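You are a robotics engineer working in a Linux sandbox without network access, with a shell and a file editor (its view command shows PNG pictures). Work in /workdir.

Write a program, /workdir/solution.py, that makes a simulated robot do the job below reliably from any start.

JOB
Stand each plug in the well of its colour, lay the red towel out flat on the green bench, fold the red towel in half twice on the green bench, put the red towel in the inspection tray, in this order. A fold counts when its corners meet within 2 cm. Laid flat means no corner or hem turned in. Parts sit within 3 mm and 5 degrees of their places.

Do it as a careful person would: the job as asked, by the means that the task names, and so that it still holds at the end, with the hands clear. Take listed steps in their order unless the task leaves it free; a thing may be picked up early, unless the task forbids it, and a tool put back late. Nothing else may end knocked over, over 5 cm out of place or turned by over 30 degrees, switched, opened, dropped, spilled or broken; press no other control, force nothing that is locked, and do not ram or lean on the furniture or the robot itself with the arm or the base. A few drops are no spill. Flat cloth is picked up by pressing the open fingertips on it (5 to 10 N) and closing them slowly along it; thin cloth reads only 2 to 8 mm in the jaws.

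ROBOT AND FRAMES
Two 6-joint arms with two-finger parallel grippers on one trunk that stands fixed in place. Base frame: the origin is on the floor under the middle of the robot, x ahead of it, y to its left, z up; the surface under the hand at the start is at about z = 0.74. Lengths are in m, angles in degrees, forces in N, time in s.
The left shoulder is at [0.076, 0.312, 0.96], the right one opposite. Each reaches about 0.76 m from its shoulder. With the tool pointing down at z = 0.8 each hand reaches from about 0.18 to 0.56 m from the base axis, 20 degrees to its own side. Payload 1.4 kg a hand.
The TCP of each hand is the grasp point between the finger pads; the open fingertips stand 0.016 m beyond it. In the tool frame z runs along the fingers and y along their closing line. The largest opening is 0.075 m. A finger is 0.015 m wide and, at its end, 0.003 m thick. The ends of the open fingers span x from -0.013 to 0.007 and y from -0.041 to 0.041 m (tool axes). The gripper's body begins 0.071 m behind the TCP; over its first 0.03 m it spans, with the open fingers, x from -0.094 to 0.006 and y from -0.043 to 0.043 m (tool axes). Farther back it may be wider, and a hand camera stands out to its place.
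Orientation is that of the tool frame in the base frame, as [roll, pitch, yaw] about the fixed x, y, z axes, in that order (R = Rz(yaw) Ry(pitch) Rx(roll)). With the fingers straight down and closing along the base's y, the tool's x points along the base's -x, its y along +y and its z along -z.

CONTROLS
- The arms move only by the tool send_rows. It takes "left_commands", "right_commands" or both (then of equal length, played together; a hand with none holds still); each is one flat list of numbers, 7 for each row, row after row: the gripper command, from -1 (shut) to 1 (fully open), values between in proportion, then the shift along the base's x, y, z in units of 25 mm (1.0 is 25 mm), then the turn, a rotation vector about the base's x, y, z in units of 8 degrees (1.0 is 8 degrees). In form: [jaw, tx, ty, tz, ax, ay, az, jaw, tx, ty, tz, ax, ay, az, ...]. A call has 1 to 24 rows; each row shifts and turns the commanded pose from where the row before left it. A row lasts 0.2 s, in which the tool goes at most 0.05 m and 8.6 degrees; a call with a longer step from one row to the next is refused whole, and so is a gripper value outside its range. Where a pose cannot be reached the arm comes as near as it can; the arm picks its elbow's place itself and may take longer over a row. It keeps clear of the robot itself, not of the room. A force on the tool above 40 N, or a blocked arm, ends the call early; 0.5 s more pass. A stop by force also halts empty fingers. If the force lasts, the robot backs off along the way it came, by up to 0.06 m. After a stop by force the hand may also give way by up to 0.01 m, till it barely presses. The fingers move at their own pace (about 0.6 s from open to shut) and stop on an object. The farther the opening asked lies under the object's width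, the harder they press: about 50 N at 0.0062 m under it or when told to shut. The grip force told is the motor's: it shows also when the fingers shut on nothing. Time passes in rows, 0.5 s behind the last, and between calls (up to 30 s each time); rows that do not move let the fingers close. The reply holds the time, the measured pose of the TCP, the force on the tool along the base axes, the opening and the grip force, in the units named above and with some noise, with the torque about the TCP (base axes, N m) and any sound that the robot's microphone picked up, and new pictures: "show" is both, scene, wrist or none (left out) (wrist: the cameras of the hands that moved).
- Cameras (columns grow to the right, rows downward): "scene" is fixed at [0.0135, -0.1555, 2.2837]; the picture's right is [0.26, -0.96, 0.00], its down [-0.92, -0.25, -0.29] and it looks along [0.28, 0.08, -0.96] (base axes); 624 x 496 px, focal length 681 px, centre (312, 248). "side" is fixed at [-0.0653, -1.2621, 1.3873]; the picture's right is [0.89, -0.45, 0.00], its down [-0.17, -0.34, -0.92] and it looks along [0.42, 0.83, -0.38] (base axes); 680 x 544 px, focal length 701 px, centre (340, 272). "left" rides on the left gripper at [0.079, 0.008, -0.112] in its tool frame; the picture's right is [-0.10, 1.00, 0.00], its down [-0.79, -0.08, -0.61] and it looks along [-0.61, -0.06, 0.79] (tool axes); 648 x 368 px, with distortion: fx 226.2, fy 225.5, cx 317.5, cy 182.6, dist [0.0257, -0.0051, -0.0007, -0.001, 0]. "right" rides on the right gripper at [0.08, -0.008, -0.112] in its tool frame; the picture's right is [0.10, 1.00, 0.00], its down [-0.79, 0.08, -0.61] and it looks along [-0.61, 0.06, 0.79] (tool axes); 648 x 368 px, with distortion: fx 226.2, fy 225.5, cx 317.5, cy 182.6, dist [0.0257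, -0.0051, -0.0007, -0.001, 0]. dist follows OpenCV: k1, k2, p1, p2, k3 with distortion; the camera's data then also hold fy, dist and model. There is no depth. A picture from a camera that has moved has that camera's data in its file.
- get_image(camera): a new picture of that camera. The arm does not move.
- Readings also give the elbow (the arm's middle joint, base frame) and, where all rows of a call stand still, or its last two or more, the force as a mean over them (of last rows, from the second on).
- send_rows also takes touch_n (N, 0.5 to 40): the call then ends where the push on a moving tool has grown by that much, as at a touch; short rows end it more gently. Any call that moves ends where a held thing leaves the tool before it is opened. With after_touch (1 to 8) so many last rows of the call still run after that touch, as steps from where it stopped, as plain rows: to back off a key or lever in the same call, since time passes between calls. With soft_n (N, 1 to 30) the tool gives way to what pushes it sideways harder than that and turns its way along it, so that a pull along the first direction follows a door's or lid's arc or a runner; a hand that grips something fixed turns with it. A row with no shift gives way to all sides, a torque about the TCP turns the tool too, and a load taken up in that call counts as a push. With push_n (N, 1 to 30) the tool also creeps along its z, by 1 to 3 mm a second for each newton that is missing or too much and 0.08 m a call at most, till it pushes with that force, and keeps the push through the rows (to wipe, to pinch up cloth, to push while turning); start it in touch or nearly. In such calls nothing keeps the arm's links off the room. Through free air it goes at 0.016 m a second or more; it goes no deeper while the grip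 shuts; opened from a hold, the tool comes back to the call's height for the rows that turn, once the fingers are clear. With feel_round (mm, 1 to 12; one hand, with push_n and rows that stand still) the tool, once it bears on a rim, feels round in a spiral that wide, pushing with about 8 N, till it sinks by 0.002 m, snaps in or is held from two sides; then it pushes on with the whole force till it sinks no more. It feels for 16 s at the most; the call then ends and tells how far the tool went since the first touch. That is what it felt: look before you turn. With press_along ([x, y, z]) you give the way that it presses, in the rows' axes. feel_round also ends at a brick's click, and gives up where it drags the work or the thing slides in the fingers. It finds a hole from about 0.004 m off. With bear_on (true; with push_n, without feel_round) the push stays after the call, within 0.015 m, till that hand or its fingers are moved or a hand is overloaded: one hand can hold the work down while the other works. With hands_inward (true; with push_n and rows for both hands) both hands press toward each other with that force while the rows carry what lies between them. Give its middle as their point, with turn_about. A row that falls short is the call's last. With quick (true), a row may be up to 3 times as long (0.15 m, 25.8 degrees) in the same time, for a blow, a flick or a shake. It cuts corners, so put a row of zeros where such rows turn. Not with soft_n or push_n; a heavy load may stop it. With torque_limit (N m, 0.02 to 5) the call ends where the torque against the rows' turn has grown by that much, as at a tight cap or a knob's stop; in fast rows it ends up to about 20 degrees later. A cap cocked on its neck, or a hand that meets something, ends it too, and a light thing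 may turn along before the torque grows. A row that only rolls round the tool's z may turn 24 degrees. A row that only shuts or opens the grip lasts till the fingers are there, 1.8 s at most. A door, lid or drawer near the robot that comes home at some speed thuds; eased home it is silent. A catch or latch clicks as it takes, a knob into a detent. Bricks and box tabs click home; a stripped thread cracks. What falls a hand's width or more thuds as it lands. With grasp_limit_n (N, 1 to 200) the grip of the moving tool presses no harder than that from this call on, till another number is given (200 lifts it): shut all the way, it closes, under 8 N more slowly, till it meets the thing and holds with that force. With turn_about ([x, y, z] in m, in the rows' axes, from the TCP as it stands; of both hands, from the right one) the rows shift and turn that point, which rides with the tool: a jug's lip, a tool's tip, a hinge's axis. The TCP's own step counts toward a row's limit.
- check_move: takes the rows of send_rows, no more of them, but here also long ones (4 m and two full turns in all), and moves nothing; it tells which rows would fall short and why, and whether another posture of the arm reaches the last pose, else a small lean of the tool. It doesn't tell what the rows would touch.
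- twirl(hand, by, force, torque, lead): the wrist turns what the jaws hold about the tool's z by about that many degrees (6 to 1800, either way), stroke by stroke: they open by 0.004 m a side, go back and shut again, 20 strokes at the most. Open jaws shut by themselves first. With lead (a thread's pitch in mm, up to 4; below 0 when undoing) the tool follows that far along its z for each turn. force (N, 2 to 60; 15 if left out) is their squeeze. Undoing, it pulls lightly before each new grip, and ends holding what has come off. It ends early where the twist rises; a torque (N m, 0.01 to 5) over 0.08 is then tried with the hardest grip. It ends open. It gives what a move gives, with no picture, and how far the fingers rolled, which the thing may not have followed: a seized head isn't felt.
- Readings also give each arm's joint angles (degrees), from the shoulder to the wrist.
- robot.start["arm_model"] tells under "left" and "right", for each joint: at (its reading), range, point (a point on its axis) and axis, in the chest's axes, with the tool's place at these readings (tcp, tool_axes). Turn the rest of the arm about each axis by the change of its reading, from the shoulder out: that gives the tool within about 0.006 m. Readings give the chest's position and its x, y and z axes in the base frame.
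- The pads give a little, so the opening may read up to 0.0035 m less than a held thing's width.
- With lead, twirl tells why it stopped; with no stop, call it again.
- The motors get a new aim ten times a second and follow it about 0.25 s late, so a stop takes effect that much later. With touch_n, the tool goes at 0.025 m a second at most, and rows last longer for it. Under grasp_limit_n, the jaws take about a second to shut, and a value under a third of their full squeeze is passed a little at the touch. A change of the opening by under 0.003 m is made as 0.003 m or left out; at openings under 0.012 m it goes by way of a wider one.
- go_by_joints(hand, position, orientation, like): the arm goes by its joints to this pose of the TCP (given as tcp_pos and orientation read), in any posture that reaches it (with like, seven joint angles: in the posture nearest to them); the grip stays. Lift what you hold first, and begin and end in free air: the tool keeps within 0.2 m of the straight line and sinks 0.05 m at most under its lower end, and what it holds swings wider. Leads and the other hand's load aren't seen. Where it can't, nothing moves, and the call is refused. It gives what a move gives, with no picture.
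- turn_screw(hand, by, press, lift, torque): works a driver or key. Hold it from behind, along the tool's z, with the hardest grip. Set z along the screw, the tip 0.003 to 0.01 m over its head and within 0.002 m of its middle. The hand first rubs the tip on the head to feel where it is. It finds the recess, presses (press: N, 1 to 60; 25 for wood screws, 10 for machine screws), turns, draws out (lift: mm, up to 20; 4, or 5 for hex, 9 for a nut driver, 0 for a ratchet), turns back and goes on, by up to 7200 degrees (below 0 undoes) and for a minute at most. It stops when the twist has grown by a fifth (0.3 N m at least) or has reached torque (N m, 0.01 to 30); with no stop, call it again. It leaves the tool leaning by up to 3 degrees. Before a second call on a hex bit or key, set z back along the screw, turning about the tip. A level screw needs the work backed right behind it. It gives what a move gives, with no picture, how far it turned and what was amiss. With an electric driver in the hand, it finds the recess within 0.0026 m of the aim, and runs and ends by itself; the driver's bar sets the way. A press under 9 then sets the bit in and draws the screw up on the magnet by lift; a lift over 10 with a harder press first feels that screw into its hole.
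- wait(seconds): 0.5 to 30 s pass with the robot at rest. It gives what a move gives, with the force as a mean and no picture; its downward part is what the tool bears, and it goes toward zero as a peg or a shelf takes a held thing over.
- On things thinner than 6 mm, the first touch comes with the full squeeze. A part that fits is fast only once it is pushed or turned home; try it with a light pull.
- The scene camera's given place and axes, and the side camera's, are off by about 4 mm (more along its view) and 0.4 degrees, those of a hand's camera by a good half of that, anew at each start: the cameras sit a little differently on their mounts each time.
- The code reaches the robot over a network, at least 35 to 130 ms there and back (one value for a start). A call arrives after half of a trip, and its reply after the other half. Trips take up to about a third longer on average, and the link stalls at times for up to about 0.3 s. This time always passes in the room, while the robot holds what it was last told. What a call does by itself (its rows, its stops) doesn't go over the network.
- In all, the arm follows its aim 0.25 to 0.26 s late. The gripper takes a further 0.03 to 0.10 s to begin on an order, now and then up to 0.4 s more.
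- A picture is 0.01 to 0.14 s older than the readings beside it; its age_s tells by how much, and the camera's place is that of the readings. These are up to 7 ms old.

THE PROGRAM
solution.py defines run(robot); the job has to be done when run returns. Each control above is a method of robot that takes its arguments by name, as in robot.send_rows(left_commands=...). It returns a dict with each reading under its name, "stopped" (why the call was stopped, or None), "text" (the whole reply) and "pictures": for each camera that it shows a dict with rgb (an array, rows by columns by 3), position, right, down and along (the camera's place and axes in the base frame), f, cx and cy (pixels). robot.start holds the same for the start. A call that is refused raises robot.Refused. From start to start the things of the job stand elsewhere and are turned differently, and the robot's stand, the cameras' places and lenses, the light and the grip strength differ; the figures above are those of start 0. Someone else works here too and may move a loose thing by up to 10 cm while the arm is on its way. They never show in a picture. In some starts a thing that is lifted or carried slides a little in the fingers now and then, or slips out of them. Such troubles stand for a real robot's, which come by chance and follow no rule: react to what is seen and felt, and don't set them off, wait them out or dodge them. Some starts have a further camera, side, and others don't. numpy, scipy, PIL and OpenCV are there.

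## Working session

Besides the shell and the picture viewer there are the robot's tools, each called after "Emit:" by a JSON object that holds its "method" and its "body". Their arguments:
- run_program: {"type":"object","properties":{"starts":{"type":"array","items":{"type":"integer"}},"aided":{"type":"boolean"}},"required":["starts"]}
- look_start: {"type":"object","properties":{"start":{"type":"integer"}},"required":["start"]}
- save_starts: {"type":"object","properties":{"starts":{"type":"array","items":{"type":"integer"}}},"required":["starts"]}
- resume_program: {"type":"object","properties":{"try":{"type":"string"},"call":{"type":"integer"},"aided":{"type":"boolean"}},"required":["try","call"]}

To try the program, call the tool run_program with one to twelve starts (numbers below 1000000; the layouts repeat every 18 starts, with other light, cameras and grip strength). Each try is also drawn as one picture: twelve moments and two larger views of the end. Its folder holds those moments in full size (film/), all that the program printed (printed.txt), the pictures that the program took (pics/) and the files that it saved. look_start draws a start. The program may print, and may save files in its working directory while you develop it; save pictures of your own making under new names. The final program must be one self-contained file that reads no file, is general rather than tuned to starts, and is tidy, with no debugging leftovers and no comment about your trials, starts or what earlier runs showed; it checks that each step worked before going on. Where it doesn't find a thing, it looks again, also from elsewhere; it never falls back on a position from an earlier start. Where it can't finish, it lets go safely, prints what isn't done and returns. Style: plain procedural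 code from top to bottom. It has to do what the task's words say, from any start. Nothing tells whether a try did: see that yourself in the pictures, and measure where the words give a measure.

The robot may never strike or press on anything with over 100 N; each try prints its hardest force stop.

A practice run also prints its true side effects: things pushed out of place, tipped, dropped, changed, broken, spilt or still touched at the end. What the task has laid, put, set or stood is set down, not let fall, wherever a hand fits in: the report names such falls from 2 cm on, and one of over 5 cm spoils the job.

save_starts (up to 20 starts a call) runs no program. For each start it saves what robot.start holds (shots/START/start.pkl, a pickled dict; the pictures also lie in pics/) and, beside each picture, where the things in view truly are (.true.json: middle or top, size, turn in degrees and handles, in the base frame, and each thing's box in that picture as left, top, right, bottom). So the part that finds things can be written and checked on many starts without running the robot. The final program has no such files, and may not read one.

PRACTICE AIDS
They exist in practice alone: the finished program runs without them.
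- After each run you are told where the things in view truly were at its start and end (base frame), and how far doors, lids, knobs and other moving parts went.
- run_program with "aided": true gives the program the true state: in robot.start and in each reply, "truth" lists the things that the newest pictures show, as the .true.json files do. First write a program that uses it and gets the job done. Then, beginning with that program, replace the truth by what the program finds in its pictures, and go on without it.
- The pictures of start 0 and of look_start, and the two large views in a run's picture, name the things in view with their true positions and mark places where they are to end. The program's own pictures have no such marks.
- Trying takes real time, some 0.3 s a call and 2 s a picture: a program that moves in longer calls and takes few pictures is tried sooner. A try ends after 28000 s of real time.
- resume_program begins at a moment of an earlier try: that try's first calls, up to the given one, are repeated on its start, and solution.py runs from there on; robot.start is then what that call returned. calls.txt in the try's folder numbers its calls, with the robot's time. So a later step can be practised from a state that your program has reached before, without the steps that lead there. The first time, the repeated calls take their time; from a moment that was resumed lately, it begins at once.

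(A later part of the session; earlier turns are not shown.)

```bash
cd /workdir; cat src/62_plug_moves.py src/55_handles.py
```

```text
# ---------------------------------------------------------------- finding the plugs

def loose_colours(job):
    return [colour for colour in COLOURS if colour not in job.seated]


def lost_colours(job):
    return [colour for colour in COLOURS if colour not in job.plugs]


def look_at_bench(job):
    """A picture from above with both arms out of the way; it renews what is known of the rack and the towel."""
    points = map_points()[::20, ::20].reshape(-1, 3)
    for hand in 2 * HANDS:
        park(job, hand, points[np.all(np.abs(points[:, :2]) < BENCH_HALF, 1)])
    view = scene_view(job)
    rack = find_rack(view)
    if rack is not None and max(length(well_place(rack, c) - well_place(job.rack, c)) for c in COLOURS) > 0.003:
        job.rack = rack
        for colour in job.seated:
            job.plugs[colour].foot = well_place(rack, colour) + WELL_FLOOR * EZ
    red = blobs(grown(shrunk(top_view(view, view.red, 0.015) > 0.5, 2), 2))
    job.towel_map = red[0] if red else np.zeros(map_points().shape[:2], bool)
    return view


def viewpoints(job, target):
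    """Poses from which a hand's camera sees a place from above, each from another side than those before."""
    options, sights = [], []
    for hand, turn, lean, back in itertools.product(HANDS, range(-135, 136, 45), (10, 30, 50), (0.14, 0.22)):
        out = heading(target - arm_base(job, hand))
        for toward in (out, out + np.radians(turn)):
            axes = tool_axes(out + np.radians(turn), np.radians(lean), toward)
            place = at_height(target, 0.04) - back * axes[:, 2]
            q = motor_joints(job, hand, place, axes)
            if slack(q) > 4 and room(job, hand, q) > 0.02:
                sight = unit(target - place - axes @ job.arms[hand].mount_place)
                options.append(Record(hand=hand, place=place, axes=axes, q=q, sight=sight, cost=3 * back + 1.5 * sight[2]))
    while options:
        apart = lambda option: min([length(option.sight - sight) for sight in sights] + [0.7])
        best = min(options, key=lambda option: option.cost - 3 * apart(option)
                   + 0.1 * np.abs(option.q - read_joints(job, option.hand)).max())
        sights.append(best.sight)
        options = [option for option in options if apart(option) > 0.25]
        yield best


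def note_plug(job, colour, fit):
    """Keep where a plug was found, and whether that is in its well."""
    if fit.up[2] > np.cos(np.radians(14)):
        fit.foot, fit.up = handle_middle(fit) - GRIP_HEIGHT * EZ, EZ
        ground = float(tray_height(job, fit.foot))
        fit.foot[2] = min([ground] + [WELL_FLOOR] * (ground == RACK_TOP), key=lambda floor: abs(floor - fit.foot[2]))
        if length(fit.foot - well_place(job.rack, colour) - WELL_FLOOR * EZ) < 0.005:
            job.seated.add(colour)
    job.plugs[colour] = fit


def inspect(job, target, count=3):
    """Look at a place from several sides for the plugs that are lost."""
    views = []
    for point in itertools.islice(viewpoints(job, target), count):
        if not lost_colours(job):
            break
        travel(job, point.hand, point.place, point.axes, rest=1)
        views.append(hand_view(job, point.hand))
        for colour in lost_colours(job):
            fits = filter(None, (plug_in_two(job, (earlier, views[-1]), colour, target) for earlier in views[:-1]))
            fit = max(fits, key=lambda fit: fit.score, default=None)
            check_plug(job, colour, fit)  #DEV
            if fit and fit.score > 0.52 and all(length(handle_middle(fit) - handle_middle(other)) > 0.012
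                                                for other in job.plugs.values()):
                note_plug(job, colour, fit)


def search_plugs(job, everywhere):
    """Look for the lost plugs where the scene camera shows their colours and round the towel; then, if so told, all over."""
    view = look_at_bench(job)
    leads = [fit.foot for lying in (False, True) for fit in plugs_in(job, view, lost_colours(job), lying).values()]
    if job.towel_map.any():
        leads.append(at_height(map_place(np.argwhere(job.towel_map).mean(0)), 0.0))
    if everywhere:
        leads += [at_height(job.rack, 0.0)] + [np.array([x, y, 0.0]) for x in (-0.25, 0.0) for y in (0.32, 0.0, -0.32)]
    for i, lead in enumerate(leads):
        if all(length(lead - earlier) > 0.05 for earlier in leads[:i]):
            inspect(job, lead)


# ---------------------------------------------------------------- standing the plugs in their wells

def drift(job, hand, view):
    """How far the tool, as its camera finds it, is from where the arm's model has it."""
    return view.tool[0] - pose(job, hand)[0]


def settle(job, hand, place, axes):
    """Take out the last millimetres that friction leaves."""
    for _ in range(3):
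        if length(pose(job, hand)[0] - place) < 0.0008:
            break
        move(job, {hand: [(place, axes)]}, rest=1)


def refit_plug(view, colour, plug):
    """Where a view shows a plug that is about where it was, or None. A flat sight says little about the distance."""
    middle = handle_middle(plug)
    fit = fit_plug([view], colour, [*middle, np.arccos(plug.up[2]), heading(plug.up)], [0.016, 0.016, 0, 0, 0.3 * (plug.up[2] < 1)])
    sight = unit(middle - view.place)
    away = unit(at_height(sight, 0.0))
    fit.foot = fit.foot - away * ((handle_middle(fit) - middle) @ away) * ramp(-sight[2], 0.6, 0.1)
    return fit if fit.score > 0.4 and length(handle_middle(fit) - middle) < 0.012 else None


def take_plug(job, colour, hold):
    """Look at the plug closely, grip its handle and lift it. Returns its foot in the tool frame, or None."""
    hand, plug = hold.hand, job.plugs.pop(colour)
    job.arms[hand].opening = PLUG_OPENING
    travel(job, hand, grip_place(colour, plug.foot, plug.up, hold.axes) + 0.06 * EZ, hold.axes, rest=1)
    view = hand_view(job, hand)
    fit = refit_plug(view, colour, plug) or (plug if colour in job.confirmed else None)
    job.confirmed.discard(colour)
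    check_plug(job, colour, fit)  #DEV
    if fit is None:
        return None
    foot, axes = fit.foot - drift(job, hand, view), rotation(EZ * (heading(fit.up) - heading(plug.up)) * (plug.up[2] < 1)) @ hold.axes
    place = grip_place(colour, foot, fit.up, axes)
    move(job, {hand: [(place + 0.032 * EZ, axes)]}, speed=0.08, rest=1)
    settle(job, hand, place + 0.032 * EZ, axes)
    if move(job, {hand: [(place, axes)]}, speed=0.04, rest=1, touch_n=TOUCH):
        settle(job, hand, place, axes)
    if pose(job, hand)[0][2] - place[2] < 0.008:
        set_jaws(job, hand, 0.0, rows=2)
    place, held = pose(job, hand)
    state(job, hand, "gripped")  #DEV
    width = job.reply[hand + "_grip_width"]
    if not 0.009 < width < (0.016 if fit.up[2] < 1 else 0.019):
        set_jaws(job, hand, PLUG_OPENING)
        shift(job, hand, 0.07 * EZ)
        if fit.up[2] < 0.3 and abs(width + 0.001 - 2 * FOOT_RADIUS[colour]) < 0.002:
            # The jaws met the foot: the plug lies the other way round.
            job.plugs[colour] = Record(foot=at_height(fit.foot + PLUG_TOP * fit.up, fit.foot[2]), up=fit.up * [-1, -1, 1])
        return None
    job.arms[hand].least_width = 0.007
    shift(job, hand, CARRY_RISE * EZ, speed=0.10)
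    return held.T @ (foot - place) * [1, 0, 1]


def carry_plug(job, hold, grip, foot):
    """Bring the held plug over a place, at the height that clears the other things."""
    travel(job, hold.hand, at_height(foot, CARRY_RISE) - hold.axes @ grip, hold.axes, height=0.08, rest=1)


def release_plug(job, hand):
    set_jaws(job, hand, PLUG_OPENING, rows=2)
    shift(job, hand, 0.06 * EZ, speed=0.08, rest=1)


def set_plug_down(job, colour, hold, grip):
    carry_plug(job, hold, grip, hold.foot)
    place = hold.foot - hold.axes @ grip
    move(job, {hold.hand: [(place + 0.02 * EZ, hold.axes)]}, speed=0.08, rest=1)
    move(job, {hold.hand: [(place - 0.008 * EZ, hold.axes)]}, speed=0.025, rest=1, touch_n=TOUCH)
    state(job, hold.hand, "set down", pose(job, hold.hand)[0] - place)  #DEV
    release_plug(job, hold.hand)
    job.plugs[colour] = Record(foot=hold.foot, up=hold.up)


def well_in_view(job, view, colour):
    """The middle of a well's floor as this view shows it; None if the rack isn't where it was."""
    edges = lambda change: [rack_edges(job.rack + change), well_edges(job.rack + change, loose_colours(job))]
    change, _, agreeing = fit_edges(lambda _: view, edges, np.diag([0.002, 0.002, 0.012]) ** 2, (5, 3, 2))
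    note("  rack", agreeing, change * 1000)  #DEV
    return well_place(job.rack + change, colour) + WELL_FLOOR * EZ if agreeing >= 18 else None


def insert_plug(job, colour, hold, grip):
    """Lower the held plug into its well and let go; if it won't go in, keep it and return False."""
    hand, axes, well, depth = hold.hand, hold.axes, hold.foot, RACK_TOP - WELL_FLOOR
    carry_plug(job, hold, grip, well)
    if well_in_view(job, hand_view(job, hand), colour) is None:
        return False
    for attempt in range(4):
        above = well - axes @ grip + (depth + 0.011) * EZ
        move(job, {hand: [(above, axes)]}, speed=0.08, rest=1)
        settle(job, hand, above, axes)
        view = hand_view(job, hand)
        seen = well_in_view(job, view, colour)
        well = well if seen is None else seen
        tcp, held = view.tool
        fit = fit_foot(view, colour, tcp + held @ grip, EZ, np.array([0.0025, 0.001, 0.001 if attempt else 0.002]))
        check_held(job, hand, colour, view, grip, fit)  #DEV
        grip = held.T @ (fit.foot - tcp) if fit.score > 0.8 else grip
        place = well - held @ grip - drift(job, hand, view)
        settle(job, hand, at_height(place, above[2]), axes)
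        move(job, {hand: [(place - 0.002 * EZ, axes)]}, speed=0.025, rest=1, touch_n=TOUCH)
        left = pose(job, hand)[0][2] - place[2]
        state(job, hand, "down", (pose(job, hand)[0] - place) * 1000)  #DEV
        if left > depth / 2 and attempt > 0:
            send(job, {hand: [[jaw(job, hand), 0, 0, 0, 0, 0, 0]] * 3}, push_n=8, feel_round=5, press_along=[0, 0, -1])
            state(job, hand, "felt", (pose(job, hand)[0] - place) * 1000, job.reply["text"][-200:])  #DEV
        if pose(job, hand)[0][2] - place[2] < depth / 2:
            release_plug(job, hand)
            return True
        grip = grip - held.T @ EZ * np.clip(left - depth, -0.002, 0.008)
        shift(job, hand, 0.025 * EZ, speed=0.05)
    return False


def shows_seated(job, view, colour):
    well = well_place(job.rack, colour) + WELL_FLOOR * EZ
    fit = fit_plug([view], colour, [*well + GRIP_HEIGHT * EZ, 0, 0], [0.008, 0.008, 0, 0, 0])
    check_plug(job, colour, fit, well)  #DEV
    return fit.score > 0.33 and length(fit.foot - well) < 0.006


def move_plug(job, colour, plan):
    """Carry out a plan, and look for the plug again if it isn't where it should be."""
    hand, where = plan.take.hand, plan.take.foot
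    try:
        grip = take_plug(job, colour, plan.take)
        job.tries[colour] += grip is None or plan.last
        if grip is None:
            job.misses.append(plan.take)
        elif not plan.last:
            set_plug_down(job, colour, plan.put, grip)
        elif insert_plug(job, colour, plan.put, grip):
            where = plan.put.foot
            if shows_seated(job, hand_view(job, hand), colour):
                note_plug(job, colour, Record(foot=where, up=EZ))
        else:
            set_plug_down(job, colour, plan.take, grip)
            look_at_bench(job)
    except (Slipped, Trouble) as trouble:
        print("Starting again with the %s plug:" % colour, trouble)
        note("SLIPPED", colour, trouble)  #DEV
        where = at_height(pose(job, hand)[0], 0.0)
        if is_holding(job, hand):
            job.arms[hand].least_width = -1.0
            shift(job, hand, where + 0.03 * EZ - pose(job, hand)[0], speed=0.025, touch_n=TOUCH)
        release_plug(job, hand)
    if colour not in job.plugs:
        inspect(job, where)
        if colour in job.plugs and length(job.plugs[colour].foot - plan.take.foot) < 0.008:
            job.confirmed.add(colour)


def next_plug(job):
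    """The colour of the plug that is easiest to take and a plan for it, or None."""
    def effort(colour):
        plug = job.plugs[colour]
        takes = ways_to_hold(job, surroundings(job, colour), colour, plug.foot, plug.up, HOLDS, range(0, 360, 45))
        return min([take.cost for take in takes.values()] + [30]) + 2 * job.tries[colour]

    for colour in sorted((colour for colour in loose_colours(job) if colour in job.plugs), key=effort):
        plan = plan_plug(job, colour)
        if plan is not None:
            note("PLAN", colour, plan.take.hand, plan.cost, plan.take.foot, plan.take.up, plan.put.foot, np.degrees(np.arcsin(-plan.take.axes[2, 0])))  #DEV
            return colour, plan
    return None


def seat_plugs(job):
    view = look_at_bench(job)
    for colour, fit in plugs_in(job, view, lost_colours(job)).items():
        if fit.score > 0.6:
            note_plug(job, colour, fit)
    if lost_colours(job):
        search_plugs(job, everywhere=False)
    stuck = 0
    for _ in range(40):
        choice = next_plug(job)
        if choice is not None:
            move_plug(job, *choice)
        elif not loose_colours(job) or stuck == 3:
            break
        else:
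            stuck += 1
            uncovered = move_towel_aside(job) if stuck > 1 else None
            if uncovered is not None:
                inspect(job, uncovered)
            search_plugs(job, everywhere=True)


# ---------------------------------------------------------------- seeing the plugs

def ramp(values, zero, one):
    return np.clip((values - zero) / (one - zero), 0, 1)


def handle_shades(view):
    """For each colour, how much each pixel looks like the handle of that plug."""
    red, green, blue = np.moveaxis(view.soft, -1, 0) / (3 * view.light + 12)
    greenness, on_bench = green - (red + blue) / 2, view.bench > 0.6
    usual_light, usual_green = (np.median(chart[on_bench]) if on_bench.sum() > 500 else guess
                                for chart, guess in ((view.light, 120.0), (greenness, 0.1)))
    ground = (on_bench & (greenness < usual_green + 0.03) | (view.wood > 0.6) & (blue > 0.18)).astype(np.float32)
    spread = lambda chart: cv2.blur(cv2.blur(chart, (31, 31)), (31, 31))
    bright = view.light * (spread(ground) + 0.03) / (spread(ground * view.light) + 0.03 * usual_light)
    grey = ramp(np.maximum(np.abs(green - red), np.abs(red - blue) * 0.6), 0.065, 0.025)
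    warm = (green - blue) / np.maximum(red - blue, 0.02)
    return {"white": grey * ramp(bright, 0.55, 0.85),
            "yellow": ramp(red - blue, 0.12, 0.24) * ramp(warm, 0.52, 0.66) * ramp(warm, 1.3, 1.0),
            "orange": ramp(red - blue, 0.12, 0.26) * ramp(warm, 0.10, 0.24) * ramp(warm, 0.62, 0.50),
            "green": np.maximum(ramp(greenness, usual_green + 0.02, usual_green + 0.09),
                                ramp(np.minimum(green - red, green - blue), 0.02, 0.06) * ramp(bright, 0.65, 0.45)),
            "blue": ramp(blue - red, 0.04, 0.16) * ramp(blue - green, -0.02, 0.05),
            "black": ramp(bright, 0.85, 0.5) * ramp(length(np.stack([green - red, green - blue], -1)), 0.09, 0.04)}


def handle_scores(view, colour, feet, ups, blur):
    """How well plugs with these feet (middles of their undersides) and axes fit the map of their colour: just inside the
    handle's outline and over its middle, against just outside it. The steel foot is a mirror and counts little,
    but where it lies on its side it has to hide the bench."""
    sight = feet + GRIP_HEIGHT * ups - view.place
    blur = max(blur, 0.0012, 1.1 * length(sight).mean() / view.focal[0])
    side = unit(np.cross(ups, sight))
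    fore = np.cross(side, ups)
    fore = fore * -np.sign(np.sum(fore * sight, 1) * np.sum(ups * sight, 1))[:, None]
    arc = np.linspace(0, np.pi, 11)
    outward = np.vstack([np.stack([np.cos(arc), 0.8 * np.sin(arc), 0.8 * np.sin(arc)], 1), np.repeat([-EX, EX], 6, 0)])
    outline = np.vstack([at_height(HANDLE_RADIUS * np.stack([np.cos(arc), np.sin(arc)], 1), PLUG_TOP - 0.0005)]
                        + [[[way * HANDLE_RADIUS, 0, z] for z in np.linspace(0.028, PLUG_TOP - 0.003, 6)] for way in (-1, 1)])
    middle = np.array([[0, -0.6 * HANDLE_RADIUS, z] for z in np.linspace(0.026, PLUG_TOP - 0.002, 6)])

    def shade_at(shape):
        points = feet[:, None] + shape @ np.stack([side, fore, ups], 1)
        pixels = project(view, points)
        return sample(view.shades[colour], pixels), in_picture(view, pixels) & (sample(view.hidden, pixels) < 0.5), points

    inside, seen_in, _ = shade_at(outline - blur * outward)
    outside, seen_out, points = shade_at(outline + blur * outward)
    far, seen_far, _ = shade_at(outline + (2 * blur + 0.001) * outward)
    body, seen_body, _ = shade_at(middle)
    off_foot = length(np.cross(unit(points - view.place), (feet + FOOT_TOP * ups - view.place)[:, None]))
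    weight = 0.2 + 0.8 * ramp(off_foot - FOOT_RADIUS[colour], -0.003, 0.001)
    seen = weight * (seen_in & seen_out)
    rim = np.sum((inside - (outside + np.where(seen_far, far, outside)) / 2) * seen, 1)
    rim /= np.maximum(seen.sum(1), 0.65 * weight.sum(1))
    shine = FOOT_RADIUS[colour] * unit(np.cross(np.cross(ups, EZ - unit(sight)), ups))
    steel = project(view, (feet + shine)[:, None] + ups[:, None] * [[0.005], [0.010], [0.015]])
    bare = np.maximum(ramp(sample(view.bench, steel), 0.4, 0.8), sample(view.shades[colour], steel) * (colour in COLOURS[1:5]))
    return (rim * (0.3 + 0.7 * np.sum(body * seen_body, 1) / np.maximum(seen_body.sum(1), 4))
            * (1 - 0.5 * bare.mean(1) * ramp(ups[:, 2], 0.8, 0.5)))


def fit_plug(views, colour, guess, spread, rough=False):
    """The best fit of a plug to some views. The guess is of its handle's middle (x, y, z), its tilt, and the heading
    of that tilt; the spread tells how far each of these may be off."""
    guess, spread = np.array(guess, float), np.array(spread, float)
    while True:
        counts = np.select([spread == 0, spread > 2], [1, 19], 9 if np.count_nonzero(spread) < 4 else 5)
        grid = np.stack(np.meshgrid(*[np.linspace(-1, 1, n) for n in counts]), -1).reshape(-1, 5)
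        trials = guess + grid * spread
        tilt, turn = trials[:, 3:].T
        ups = np.stack([np.sin(tilt) * np.cos(turn), np.sin(tilt) * np.sin(turn), np.cos(tilt)], 1)
        feet = trials[:, :3] - GRIP_HEIGHT * ups
        scores = np.mean([handle_scores(view, colour, feet, ups, spread[0] / 5) for view in views], 0)
        best = np.argmax(scores - 0.001 * length(grid))
        if rough or spread[0] < 0.001:
            return Record(score=scores[best], foot=feet[best], up=ups[best])
        guess, spread = trials[best], spread * 2.5 / np.maximum(counts - 1, 1)


def handle_middle(plug):
    return plug.foot + GRIP_HEIGHT * plug.up


def handle_peaks(view, colour):
    """Pixels in the midst of the patches of a colour, and half the widths of those patches as angles."""
    depth = cv2.distanceTransform((view.shades[colour] > 0.5).astype(np.uint8), cv2.DIST_L2, 3)
    peaks = np.argwhere((view.hidden < 0.5) & (depth > 0) & (depth == cv2.dilate(depth, disc(3))))
    return peaks[:, ::-1], depth[tuple(peaks.T)] / view.focal[0]


def handle_sized(view, places, widths):
    size = widths * ((places - view.place) @ view.axes[:, 2]) / HANDLE_RADIUS
    return (size > 0.4) & (size < 3) & np.all(np.abs(places[..., :2]) < BENCH_HALF + 0.02, -1)


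def distinct(places, gap):
    return places[np.sort(np.unique(np.round(places / gap), axis=0, return_index=True)[1])]


def printed_mask(job, view):
    """Where the view shows the rack and the leaflet, whose print looks like plugs."""
    corners = np.array([[-1, -1], [-1, 1], [1, 1], [1, -1]])
    shapes = [in_rack(job.rack, at_height(corners * (RACK_HALF + 0.004), RACK_TOP))]
    if job.leaflet is not None:
        face = np.array([[0, y * job.leaflet.half, 0.155 * (1 + z)] for y, z in corners])
        shapes.append(job.leaflet.foot + face @ job.leaflet.axes.T)
    return np.any([shape_mask(view, shape) for shape in shapes], 0)


def plugs_in(job, view, colours, lying=False):
    """The best fit in one view for each of the plugs of these colours, taken to stand or to lie on the bench."""
    printed, found = printed_mask(job, view), {}
    for colour in sorted(colours, key=lambda colour: colour in ("white", "black")):
        pixels, widths = handle_peaks(view, colour)
        if len(pixels) == 0:
            continue
        places = on_plane(view, pixels, LYING_HEIGHT if lying else GRIP_HEIGHT)
        places = distinct(places[handle_sized(view, places, widths) & ~printed[tuple(pixels.T[::-1])]], 0.008)
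        guesses = [[*place, lying * LYING_TILT[colour], 0] for place in places if tray_height(job, place, 0.002) < RACK_TOP]
        spread = [0.016, 0.016, 0, 0, lying * np.pi]
        guesses.sort(key=lambda guess: -fit_plug([view], colour, guess, spread, rough=True).score)
        fits = [fit_plug([view], colour, guess, spread) for guess in guesses[:4]]
        fits = [fit for fit in fits if fit.score > 0.3 and np.all(np.abs(fit.foot[:2]) < BENCH_HALF + 0.005)
                and all(length(fit.foot - other.foot) > 0.024 or fit.score > other.score + 0.2 for other in found.values())]
        if fits:
            found[colour] = max(fits, key=lambda fit: fit.score)
    return found


def plug_in_two(job, views, colour, near):
    """The best fit of a plug where two views both show its colour: standing, lying, or propped on towel or tray."""
    (first, first_widths), (second, second_widths) = (handle_peaks(view, colour) for view in views)
    if len(first) == 0 or len(second) == 0:
        return None
    one, two = rays(views[0], first)[:, None], rays(views[1], second)[None]
    base, normal = views[1].place - views[0].place, np.cross(one, two)
    on_one, on_two = (view.place + ray * (np.sum(np.cross(base, other) * normal, -1) / (length(normal) ** 2 + 1e-9))[..., None]
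                      for view, ray, other in zip(views, (one, two), (two, one)))
    places = (on_one + on_two) / 2
    places = places[(length(on_one - on_two) < 0.014) & (places[..., 2] < 0.12) & (leaflet_distance(job, places) > 0.01)
                    & (places[..., 2] > tray_height(job, places, 0.002) + 0.003)
                    & handle_sized(views[0], places, first_widths[:, None]) & handle_sized(views[1], places, second_widths)]
    searches, by_towel = [], grown(job.towel_map, 10)
    for x, y, z in distinct(places[np.argsort(length(places - near))], 0.012)[:12]:
        ground = float(tray_height(job, [x, y]))
        if z > 0.022:
            searches.append((0, [x, y, max(z, GRIP_HEIGHT), 0, 0], [0.014, 0.014, 0.014, 0, 0]))
        if z < ground + 0.022:
            searches.append((0, [x, y, ground + LYING_HEIGHT, LYING_TILT[colour], 0], [0.02, 0.02, 0, 0, np.pi]))
        if map_value(by_towel, [x, y]) > 0.5 or tray_height(job, [x, y], 0.03) == RACK_TOP:
            searches.append((0.12, [x, y, z, 1.0, 0], [0.012, 0.012, 0.012, 0.7, np.pi]))
    searches.sort(key=lambda search: search[0] - fit_plug(views, colour, *search[1:], rough=True).score)
    fits = [(doubt, fit_plug(views, colour, *search)) for doubt, *search in searches[:5]]
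    return max(fits, key=lambda entry: entry[1].score - entry[0])[1] if fits else None


def fit_foot(view, colour, foot, up, spread):
    """Where the foot of a held plug is, from the near arcs of its two rims, given a guess and its spread along x, y, z."""
    toward = unit(np.cross(up, np.cross(view.place - foot, up)))
    arc = np.array([np.cos(a) * toward + np.sin(a) * np.cross(up, toward) for a in np.radians(np.arange(-72, 73, 6))])
    radius = FOOT_RADIUS[colour]
    rims = [(radius - 0.0008) * arc + FOOT_TOP * up, (radius - 0.0002) * arc + 0.0008 * up]
    frame = np.stack([toward, np.cross(up, toward), up])
    grid = np.stack(np.meshgrid(np.linspace(-1, 1, 25), np.linspace(-1, 1, 7), np.linspace(-1, 1, 7)), -1).reshape(-1, 3)
    shade = np.log(view.soft + 15)
    off = np.zeros(3)
    for span in (3 * spread, 0.7 * spread):
        offs = off + grid * span
        scores = -0.012 * np.sum((offs / spread) ** 2, 1)
        for lower, rim in enumerate(rims):
            points = foot + (offs @ frame)[:, None] + rim
            pixels = project(view, points)
            outward = unit(project(view, points + 0.001 * arc) - pixels)
            step = sample(shade, pixels - 1.3 * outward) - sample(shade, pixels + 1.3 * outward)
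            step = step.mean(-1) if lower else length(step) / np.sqrt(3)
            scores += np.mean(np.tanh(step / 0.6) * (sample(view.gripper, pixels) < 0.5), 1)
        off = offs[np.argmax(scores)]
    return Record(foot=foot + off @ frame, score=scores.max())
```

```bash
cd /workdir; cat dev/fl.py dev/lk.py dev/tw.py dev/towel_exp.py dev/lib.py dev/last.sh; tail -5 dev/resume.txt; ls runs | tail -20; grep CHECKPOINT runs/063_start5/notes.txt runs/058_start5/notes.txt | cut -c1-120
```

```text
import sys,re,glob
import numpy as np
for d in sorted(glob.glob('/workdir/runs/%s*'%sys.argv[1]),key=lambda s:int(s.split('start')[1])):
    print('==',d.split('/')[-1]); out=[]
    for l in open(d+'/notes.txt'):
        m=re.match(r'\[(\d+)\] (.*)',l)
        if not m: continue
        n,t=m.groups()
        if t.startswith('CHECKPOINT plugs'): out.append('plugs@'+n)
        elif t.startswith('TOWEL look'):
            v=re.findall(r'\[([^\]]*)\]',t); g=np.array(v[1].split(),float)
            out.append('\n  %s o%s t%s g%s'%(n,t.split('open ')[1].split()[0],t.split('top ')[1].split()[0],','.join('%d'%x for x in g)))
        elif t.startswith('SHAPE'): out.append(re.sub(r'(\d+)\.\d+(?=[ \]])',r'\1',t[t.index('['):]).replace('  ',' ').join(['S '+t.split()[2]+' ','']))
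        elif t.startswith(('COMB','BY HEM','DRAG','SLIPPED','AGAIN','FOLD','IN TRAY','CRASH')): out.append(re.sub(r'\s+',' ',t)[:22])
    print(' '.join(out))
# lk.py RUN:call,call ... : top views (bench frame) of the scene pictures nearest to those calls
import sys,glob,pickle,cv2,numpy as np
sys.path.insert(0,'/workdir/dev')
S=int(sys.argv[1]); cols=int(sys.argv[2]); ims=[]
for a in sys.argv[3:]:
    r,cs=a.split(':'); r=glob.glob('/workdir/runs/*%s'%r)[-1] if '_' in r else sorted(glob.glob('/workdir/runs/*_start%s'%r))[-1]
    vs=[pickle.load(open(f,'rb')) for f in sorted(glob.glob(r+'/v/*_scene.pkl'))]
    for c in cs.split(','):
        v=min(vs,key=lambda v:abs(v['calls']-int(c))); im=cv2.imdecode(v['png'],1)
        xs,ys=np.meshgrid(np.linspace(0.13,-0.41,S),np.linspace(0.34,-0.20,S)+(float(__import__('os').environ.get('DY',0))),indexing='ij')
        P=(np.stack([xs,ys,0*xs],-1)-v['place'])@v['axes']; px=P[...,:2]/P[...,2:]*v['focal']+v['centre']
        o=cv2.remap(im,px[...,0].astype(np.float32),px[...,1].astype(np.float32),cv2.INTER_CUBIC)
        cv2.putText(o,r.split('start')[1]+'@%d'%v['calls'],(2,12),0,0.45,(255,255,255),1); ims.append(o)
cols=min(cols,len(ims)); out=np.zeros((-(-len(ims)//cols)*S,cols*S,3),np.uint8)
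for k,i in enumerate(ims): out[k//cols*S:(k//cols+1)*S,k%cols*S:(k%cols+1)*S]=i
cv2.imwrite('/workdir/dev/a.png',out)
# tw.py RUN [cams] [cols] [size] [first] [last]: crops round the red towel
import cv2,glob,sys,numpy as np,os
a=sys.argv[1:]+[None]*6
r=a[0] if '_' in a[0] else sorted(os.listdir('/workdir/runs'))[-int(a[0])]; pat=a[1] or 'side,scene,left,right'; cols=int(a[2] or 6); S=int(a[3] or 250)
fs=sorted((f for p in pat.split(',') for f in glob.glob(f'/workdir/runs/{r}/pics/*{p}.png') if '/000_' not in f),key=lambda f:int(os.path.basename(f).split('_')[0]))
fs=fs[int(a[4] or 0):int(a[5]) if a[5] else None]; ims=[]
for f in fs:
    i=cv2.imread(f); g=i.astype(np.float32); red=(g[...,2]-g[...,1]-np.abs(g[...,1]-g[...,0]))/(g.sum(2)+30)>0.13
    n,l,st,_=cv2.connectedComponentsWithStats(cv2.morphologyEx(red.astype(np.uint8),cv2.MORPH_CLOSE,np.ones((9,9))))
    if n>1:
        x,y,w,h,_=st[1+np.argmax(st[1:,4])]; s=max(w,h,150)*1.25; c=(x+w/2,y+h/2)
    else: s=max(i.shape[:2]); c=(i.shape[1]/2,i.shape[0]/2)
    k=S/s; o=cv2.warpAffine(cv2.GaussianBlur(i,(0,0),max(0.01,0.35/k if k<1 else 0.01)),np.array([[k,0,S/2-k*c[0]],[0,k,S/2-k*c[1]]]),(S,S),flags=cv2.INTER_CUBIC)
    cv2.putText(o,os.path.basename(f)[:-4],(2,12),0,0.45,(255,0,255),1); ims.append(o)
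cols=min(cols,len(ims)); out=np.zeros((-(-len(ims)//cols)*S,cols*S,3),np.uint8)
for k,i in enumerate(ims): out[k//cols*S:(k//cols+1)*S,k%cols*S:(k%cols+1)*S]=i
cv2.imwrite('/workdir/dev/a.png',out); print(len(ims))
def look(job,tag,wrist=False):
    view=look_at_bench(job); C=towel_truth(job,tag); side_shot(job); view.mask=job.towel_map
    if wrist:
        mid=at_height(map_place(np.argwhere(job.towel_map).mean(0)),0.0)
        h=min(HANDS,key=lambda h:length(arm_base(job,h)-mid)); out=heading(mid-arm_base(job,h))
        P=eased(job,h,*upright(job,h,mid+0.2*EZ-0.03*direction(out),out))
        if P: travel(job,h,*P,rest=1); hand_view(job,h)
    job.towel_map=job.towel_map&False
    return C,view
def resume(robot):
    spec=[l.split() for l in open('/workdir/dev/resume.txt') if l.split() and l.split()[0].endswith('start%d'%start_number())][-1]
    return restore(Spy(robot),'/workdir/runs/%s/state_%s.pkl'%(spec[0],spec[1])),spec[2:]
import glob, os
_src=''.join(open(f).read() for f in sorted(glob.glob('/workdir/src/*.py')))+open('/workdir/dev/devtools.py').read()
open('/workdir/dev/_all.py','w').write(_src)
from _all import *
import _all, json
np.set_printoptions(suppress=True,linewidth=200,precision=3)
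def load_view(path):
    d=pickle.load(open(path,'rb')); v=Record(**d); v.raw=cv2.imdecode(v.png,1); v.rgb=v.raw[...,::-1].astype(np.float32); add_colours(v); v.hidden=cv2.imdecode(v.hid,0).astype(np.float32) if 'hid' in d else np.zeros_like(v.light); v.job=Record(rack=d.get('rack'),leaflet=d.get('leaflet') and Record(**d['leaflet']),frame=v.frame,origin=v.origin); return v
def sheet(ims,cols,path='/workdir/dev/a.png',scale=1):
    h=max(i.shape[0] for i in ims); w=max(i.shape[1] for i in ims); rows=-(-len(ims)//cols)
    out=np.zeros((rows*h,cols*w,3),np.uint8)
    for k,i in enumerate(ims):
        i=np.clip(i,0,255).astype(np.uint8); i=i if i.ndim==3 else cv2.cvtColor(i,cv2.COLOR_GRAY2BGR)
        out[k//cols*h:k//cols*h+i.shape[0],k%cols*w:k%cols*w+i.shape[1]]=i
    cv2.imwrite(path,out if scale==1 else cv2.resize(out,None,fx=scale,fy=scale,interpolation=cv2.INTER_AREA if scale<1 else cv2.INTER_CUBIC))
def dots(im,uv,col=(255,0,255),r=1):
    for u in np.reshape(uv,(-1,2)):
        if np.all(np.abs(u)<5000): cv2.circle(im,(int(round(u[0])),int(round(u[1]))),r,col,-1)
class FakeRobot:
    def __init__(s,pics): s.pics=pics
    def get_image(s,camera): return {'pictures':s.pics}
#!/bin/bash
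# notes of the newest runs (n back), without view lines
cd /workdir; for r in $(ls runs | tail -${1:-1}); do echo == $r; grep -v "\] view\|  tip \|STOP.*changed by as much" runs/$r/notes.txt | cut -c1-${2:-200}; done
039_start5 f2 
039_start5 f2 2 force DEV.last=3
039_start5 f2 2 force DEV.last=3
039_start5 f2 
039_start5 f2 2 force DEV.last=3
056_start5
057_start5
058_start5
059_start5
060_start5
061_start5
062_start5
063_start5
064_start22
064_start23
064_start24
064_start25
064_start26
064_start27
064_start29
064_start30
064_start31
064_start32
064_start35
064_start37
runs/063_start5/notes.txt:[423] CHECKPOINT f2 call 423 clock 692.8
runs/063_start5/notes.txt:[453] CHECKPOINT end call 453 clock 743.7
runs/058_start5/notes.txt:[423] CHECKPOINT f2 call 423 clock 692.8
runs/058_start5/notes.txt:[463] CHECKPOINT f3 call 463 clock 763.4
runs/058_start5/notes.txt:[480] CHECKPOINT f4 call 480 clock 793.2
runs/058_start5/notes.txt:[503] CHECKPOINT end call 503 clock 826.8
```

```bash
cd /workdir; for s in 26 23 35; do echo == $s; grep -E "TOWEL look|SHAPE" runs/064_start$s/notes.txt | cut -c1-190 | head -14; done
```

```text
== 26
[307] TOWEL look [-0.115  0.085  0.001 -0.028  0.035  0.012 -0.206  0.07   0.001 -0.243  0.161  0.001] open 0.22 top 0.065 gaps [101.  92. 149. 182. 249.  98.]
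[379] TOWEL look [-0.293  0.246  0.006 -0.287 -0.097  0.005 -0.061 -0.139  0.002 -0.015  0.214  0.001] open 0.84 top 0.026 gaps [343. 450. 280. 230. 413. 356.]
[402] TOWEL look [-0.314  0.29   0.008 -0.352 -0.062  0.001 -0.002 -0.099  0.002  0.038  0.253  0.001] open 0.99 top 0.011 gaps [354. 499. 354. 352. 501. 354.]
[403] SHAPE 0 0.989 [347.918 348.572 350.398 353.657] 7.314
[404] TOWEL look [-0.314  0.29   0.008 -0.352 -0.062  0.001 -0.002 -0.099  0.002  0.038  0.253  0.001] open 0.99 top 0.011 gaps [354. 499. 354. 352. 501. 354.]
[405] SHAPE 0 0.989 [348.044 348.511 350.484 353.747] 7.4511
[437] TOWEL look [-0.122  0.264  0.002 -0.141 -0.078  0.001 -0.122 -0.099  0.006 -0.12   0.258  0.002] open 0.5 top 0.017 gaps [343. 363.   6.  29. 337. 357.]
[438] SHAPE 1 0.493 [171.555 175.15  355.025 360.017] 16.0033
[461] TOWEL look [ 0.024  0.001  0.001 -0.32   0.011  0.001 -0.34  -0.009  0.007  0.017 -0.001  0.002] open 0.5 top 0.017 gaps [344. 364.   7.  29. 337. 357.]
[462] SHAPE 1 0.492 [169.965 174.247 359.575 359.846] 17.4928
[540] TOWEL look [-0.115  0.005  0.009 -0.131  0.013  0.009 -0.138 -0.016  0.001 -0.151 -0.023  0.003] open 0.26 top 0.023 gaps [18. 32. 46. 31. 42. 15.]
[541] SHAPE 2 0.255 [168.162 180.168 181.026 190.108] 20.7925
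[556] TOWEL look [-0.037  0.092  0.01  -0.044  0.077  0.01  -0.015  0.071  0.001 -0.008  0.058  0.002] open 0.27 top 0.027 gaps [17. 32. 45. 31. 41. 15.]
[557] SHAPE 2 0.26 [172.893 181.494 182.117 189.935] 21.7139
== 23
[300] TOWEL look [-0.114  0.084  0.001 -0.075 -0.02   0.015 -0.206  0.147  0.001 -0.131  0.204  0.001] open 0.21 top 0.07 gaps [112. 112. 121. 213. 231.  94.]
[384] TOWEL look [-0.292  0.363  0.003 -0.322  0.047  0.022 -0.016  0.066  0.007 -0.049  0.412  0.001] open 0.87 top 0.022 gaps [318. 405. 248. 307. 456. 348.]
[409] TOWEL look [-0.35   0.32   0.008 -0.319 -0.026  0.001  0.035  0.01   0.007  0.     0.358  0.001] open 0.98 top 0.008 gaps [347. 494. 352. 356. 499. 350.]
[410] SHAPE 0 0.985 [343.226 348.46  353.09  353.221] 7.0406
[411] TOWEL look [-0.35   0.32   0.008 -0.319 -0.026  0.001  0.035  0.01   0.007  0.     0.358  0.001] open 0.98 top 0.008 gaps [347. 494. 352. 356. 499. 350.]
[412] SHAPE 0 0.985 [343.188 348.432 353.217 353.222] 7.0982
[444] TOWEL look [-0.124  0.355  0.001 -0.137  0.002  0.003 -0.125  0.001  0.008 -0.122  0.353  0.002] open 0.5 top 0.019 gaps [353. 354.   3.  13. 351. 352.]
[445] SHAPE 1 0.49 [168.818 178.429 354.438 355.163] 18.6679
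[471] TOWEL look [ 0.02   0.104  0.001 -0.334  0.092  0.002 -0.334  0.081  0.008  0.018  0.101  0.002] open 0.5 top 0.016 gaps [354. 355.   4.  13. 352. 353.]
[472] SHAPE 1 0.494 [173.143 174.648 354.744 356.016] 16.2891
[504] TOWEL look [-0.094  0.18   0.001 -0.172  0.233  0.001 -0.123  0.112  0.001 -0.12   0.095  0.001] open 0.3 top 0.03 gaps [ 94.  74.  89. 131. 147.  17.]
[506] TOWEL look [-0.094  0.18   0.001 -0.172  0.233  0.001 -0.123  0.112  0.001 -0.12   0.095  0.001] open 0.3 top 0.03 gaps [ 94.  74.  89. 131. 147.  17.]
[559] TOWEL look [-0.301  0.402  0.01  -0.156  0.361  0.006 -0.17   0.005  0.001 -0.169  0.077  0.004] open 0.52 top 0.024 gaps [151. 418. 351. 356. 284.  72.]
[635] TOWEL look [-0.309  0.339  0.032  0.012  0.303  0.003 -0.021 -0.048  0.001 -0.292  0.003  0.004] open 0.89 top 0.032 gaps [324. 483. 338. 353. 427. 276.]
== 35
[287] TOWEL look [-0.2    0.087  0.001 -0.137  0.005  0.02  -0.272  0.107  0.001 -0.296  0.191  0.007] open 0.2 top 0.075 gaps [105.  75. 142. 170. 245.  88.]
[361] TOWEL look [-0.307  0.304  0.003 -0.305 -0.035  0.012  0.004 -0.025  0.003 -0.024  0.331  0.004] open 0.89 top 0.02 gaps [339. 453. 284. 309. 461. 357.]
[385] TOWEL look [-0.34   0.281  0.005 -0.317 -0.058  0.009  0.028 -0.049  0.003  0.003  0.306  0.004] open 0.98 top 0.012 gaps [340. 494. 344. 345. 485. 356.]
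[386] SHAPE 0 0.968 [336.499 347.651 349.206 351.282] 13.6349
[421] TOWEL look [-0.002  0.31   0.001  0.013 -0.039  0.001 -0.333 -0.058  0.001 -0.353  0.285  0.   ] open 0.99 top 0.008 gaps [349. 495. 352. 347. 489. 344.]
[445] TOWEL look [-0.023  0.287  0.001 -0.045 -0.06   0.001 -0.331 -0.05   0.001 -0.328  0.293  0.001] open 0.85 top 0.028 gaps [348. 457. 305. 286. 452. 343.]
[446] SHAPE 0 0.83 [284.979 304.317 349.86  351.509] 12.7071
[483] TOWEL look [-0.292  0.291  0.006 -0.303 -0.048  0.008  0.003 -0.041  0.002 -0.018  0.308  0.009] open 0.9 top 0.017 gaps [339. 444. 275. 306. 456. 350.]
[504] TOWEL look [-0.344  0.281  0.008 -0.322 -0.058  0.009 -0.022 -0.04   0.003 -0.074  0.306  0.01 ] open 0.83 top 0.03 gaps [340. 455. 271. 301. 440. 350.]
[505] SHAPE 0 0.815 [275.042 307.679 348.428 349.116] 14.7987
[541] TOWEL look [-0.025  0.229  0.001 -0.079 -0.114  0.001 -0.299 -0.081  0.021 -0.316  0.252  0.025] open 0.83 top 0.025 gaps [347. 414. 293. 223. 437. 333.]
[566] TOWEL look [ 0.01   0.287  0.001 -0.043 -0.056  0.001 -0.353 -0.023  0.    -0.314  0.322  0.001] open 0.91 top 0.015 gaps [347. 477. 326. 312. 465. 347.]
[567] SHAPE 0 0.892 [314.603 321.424 348.918 349.871] 14.0541
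[664] TOWEL look [-0.308  0.325  0.001 -0.315 -0.012  0.003 -0.012 -0.001  0.006 -0.054  0.351  0.001] open 0.83 top 0.019 gaps [337. 440. 255. 303. 447. 355.]
```

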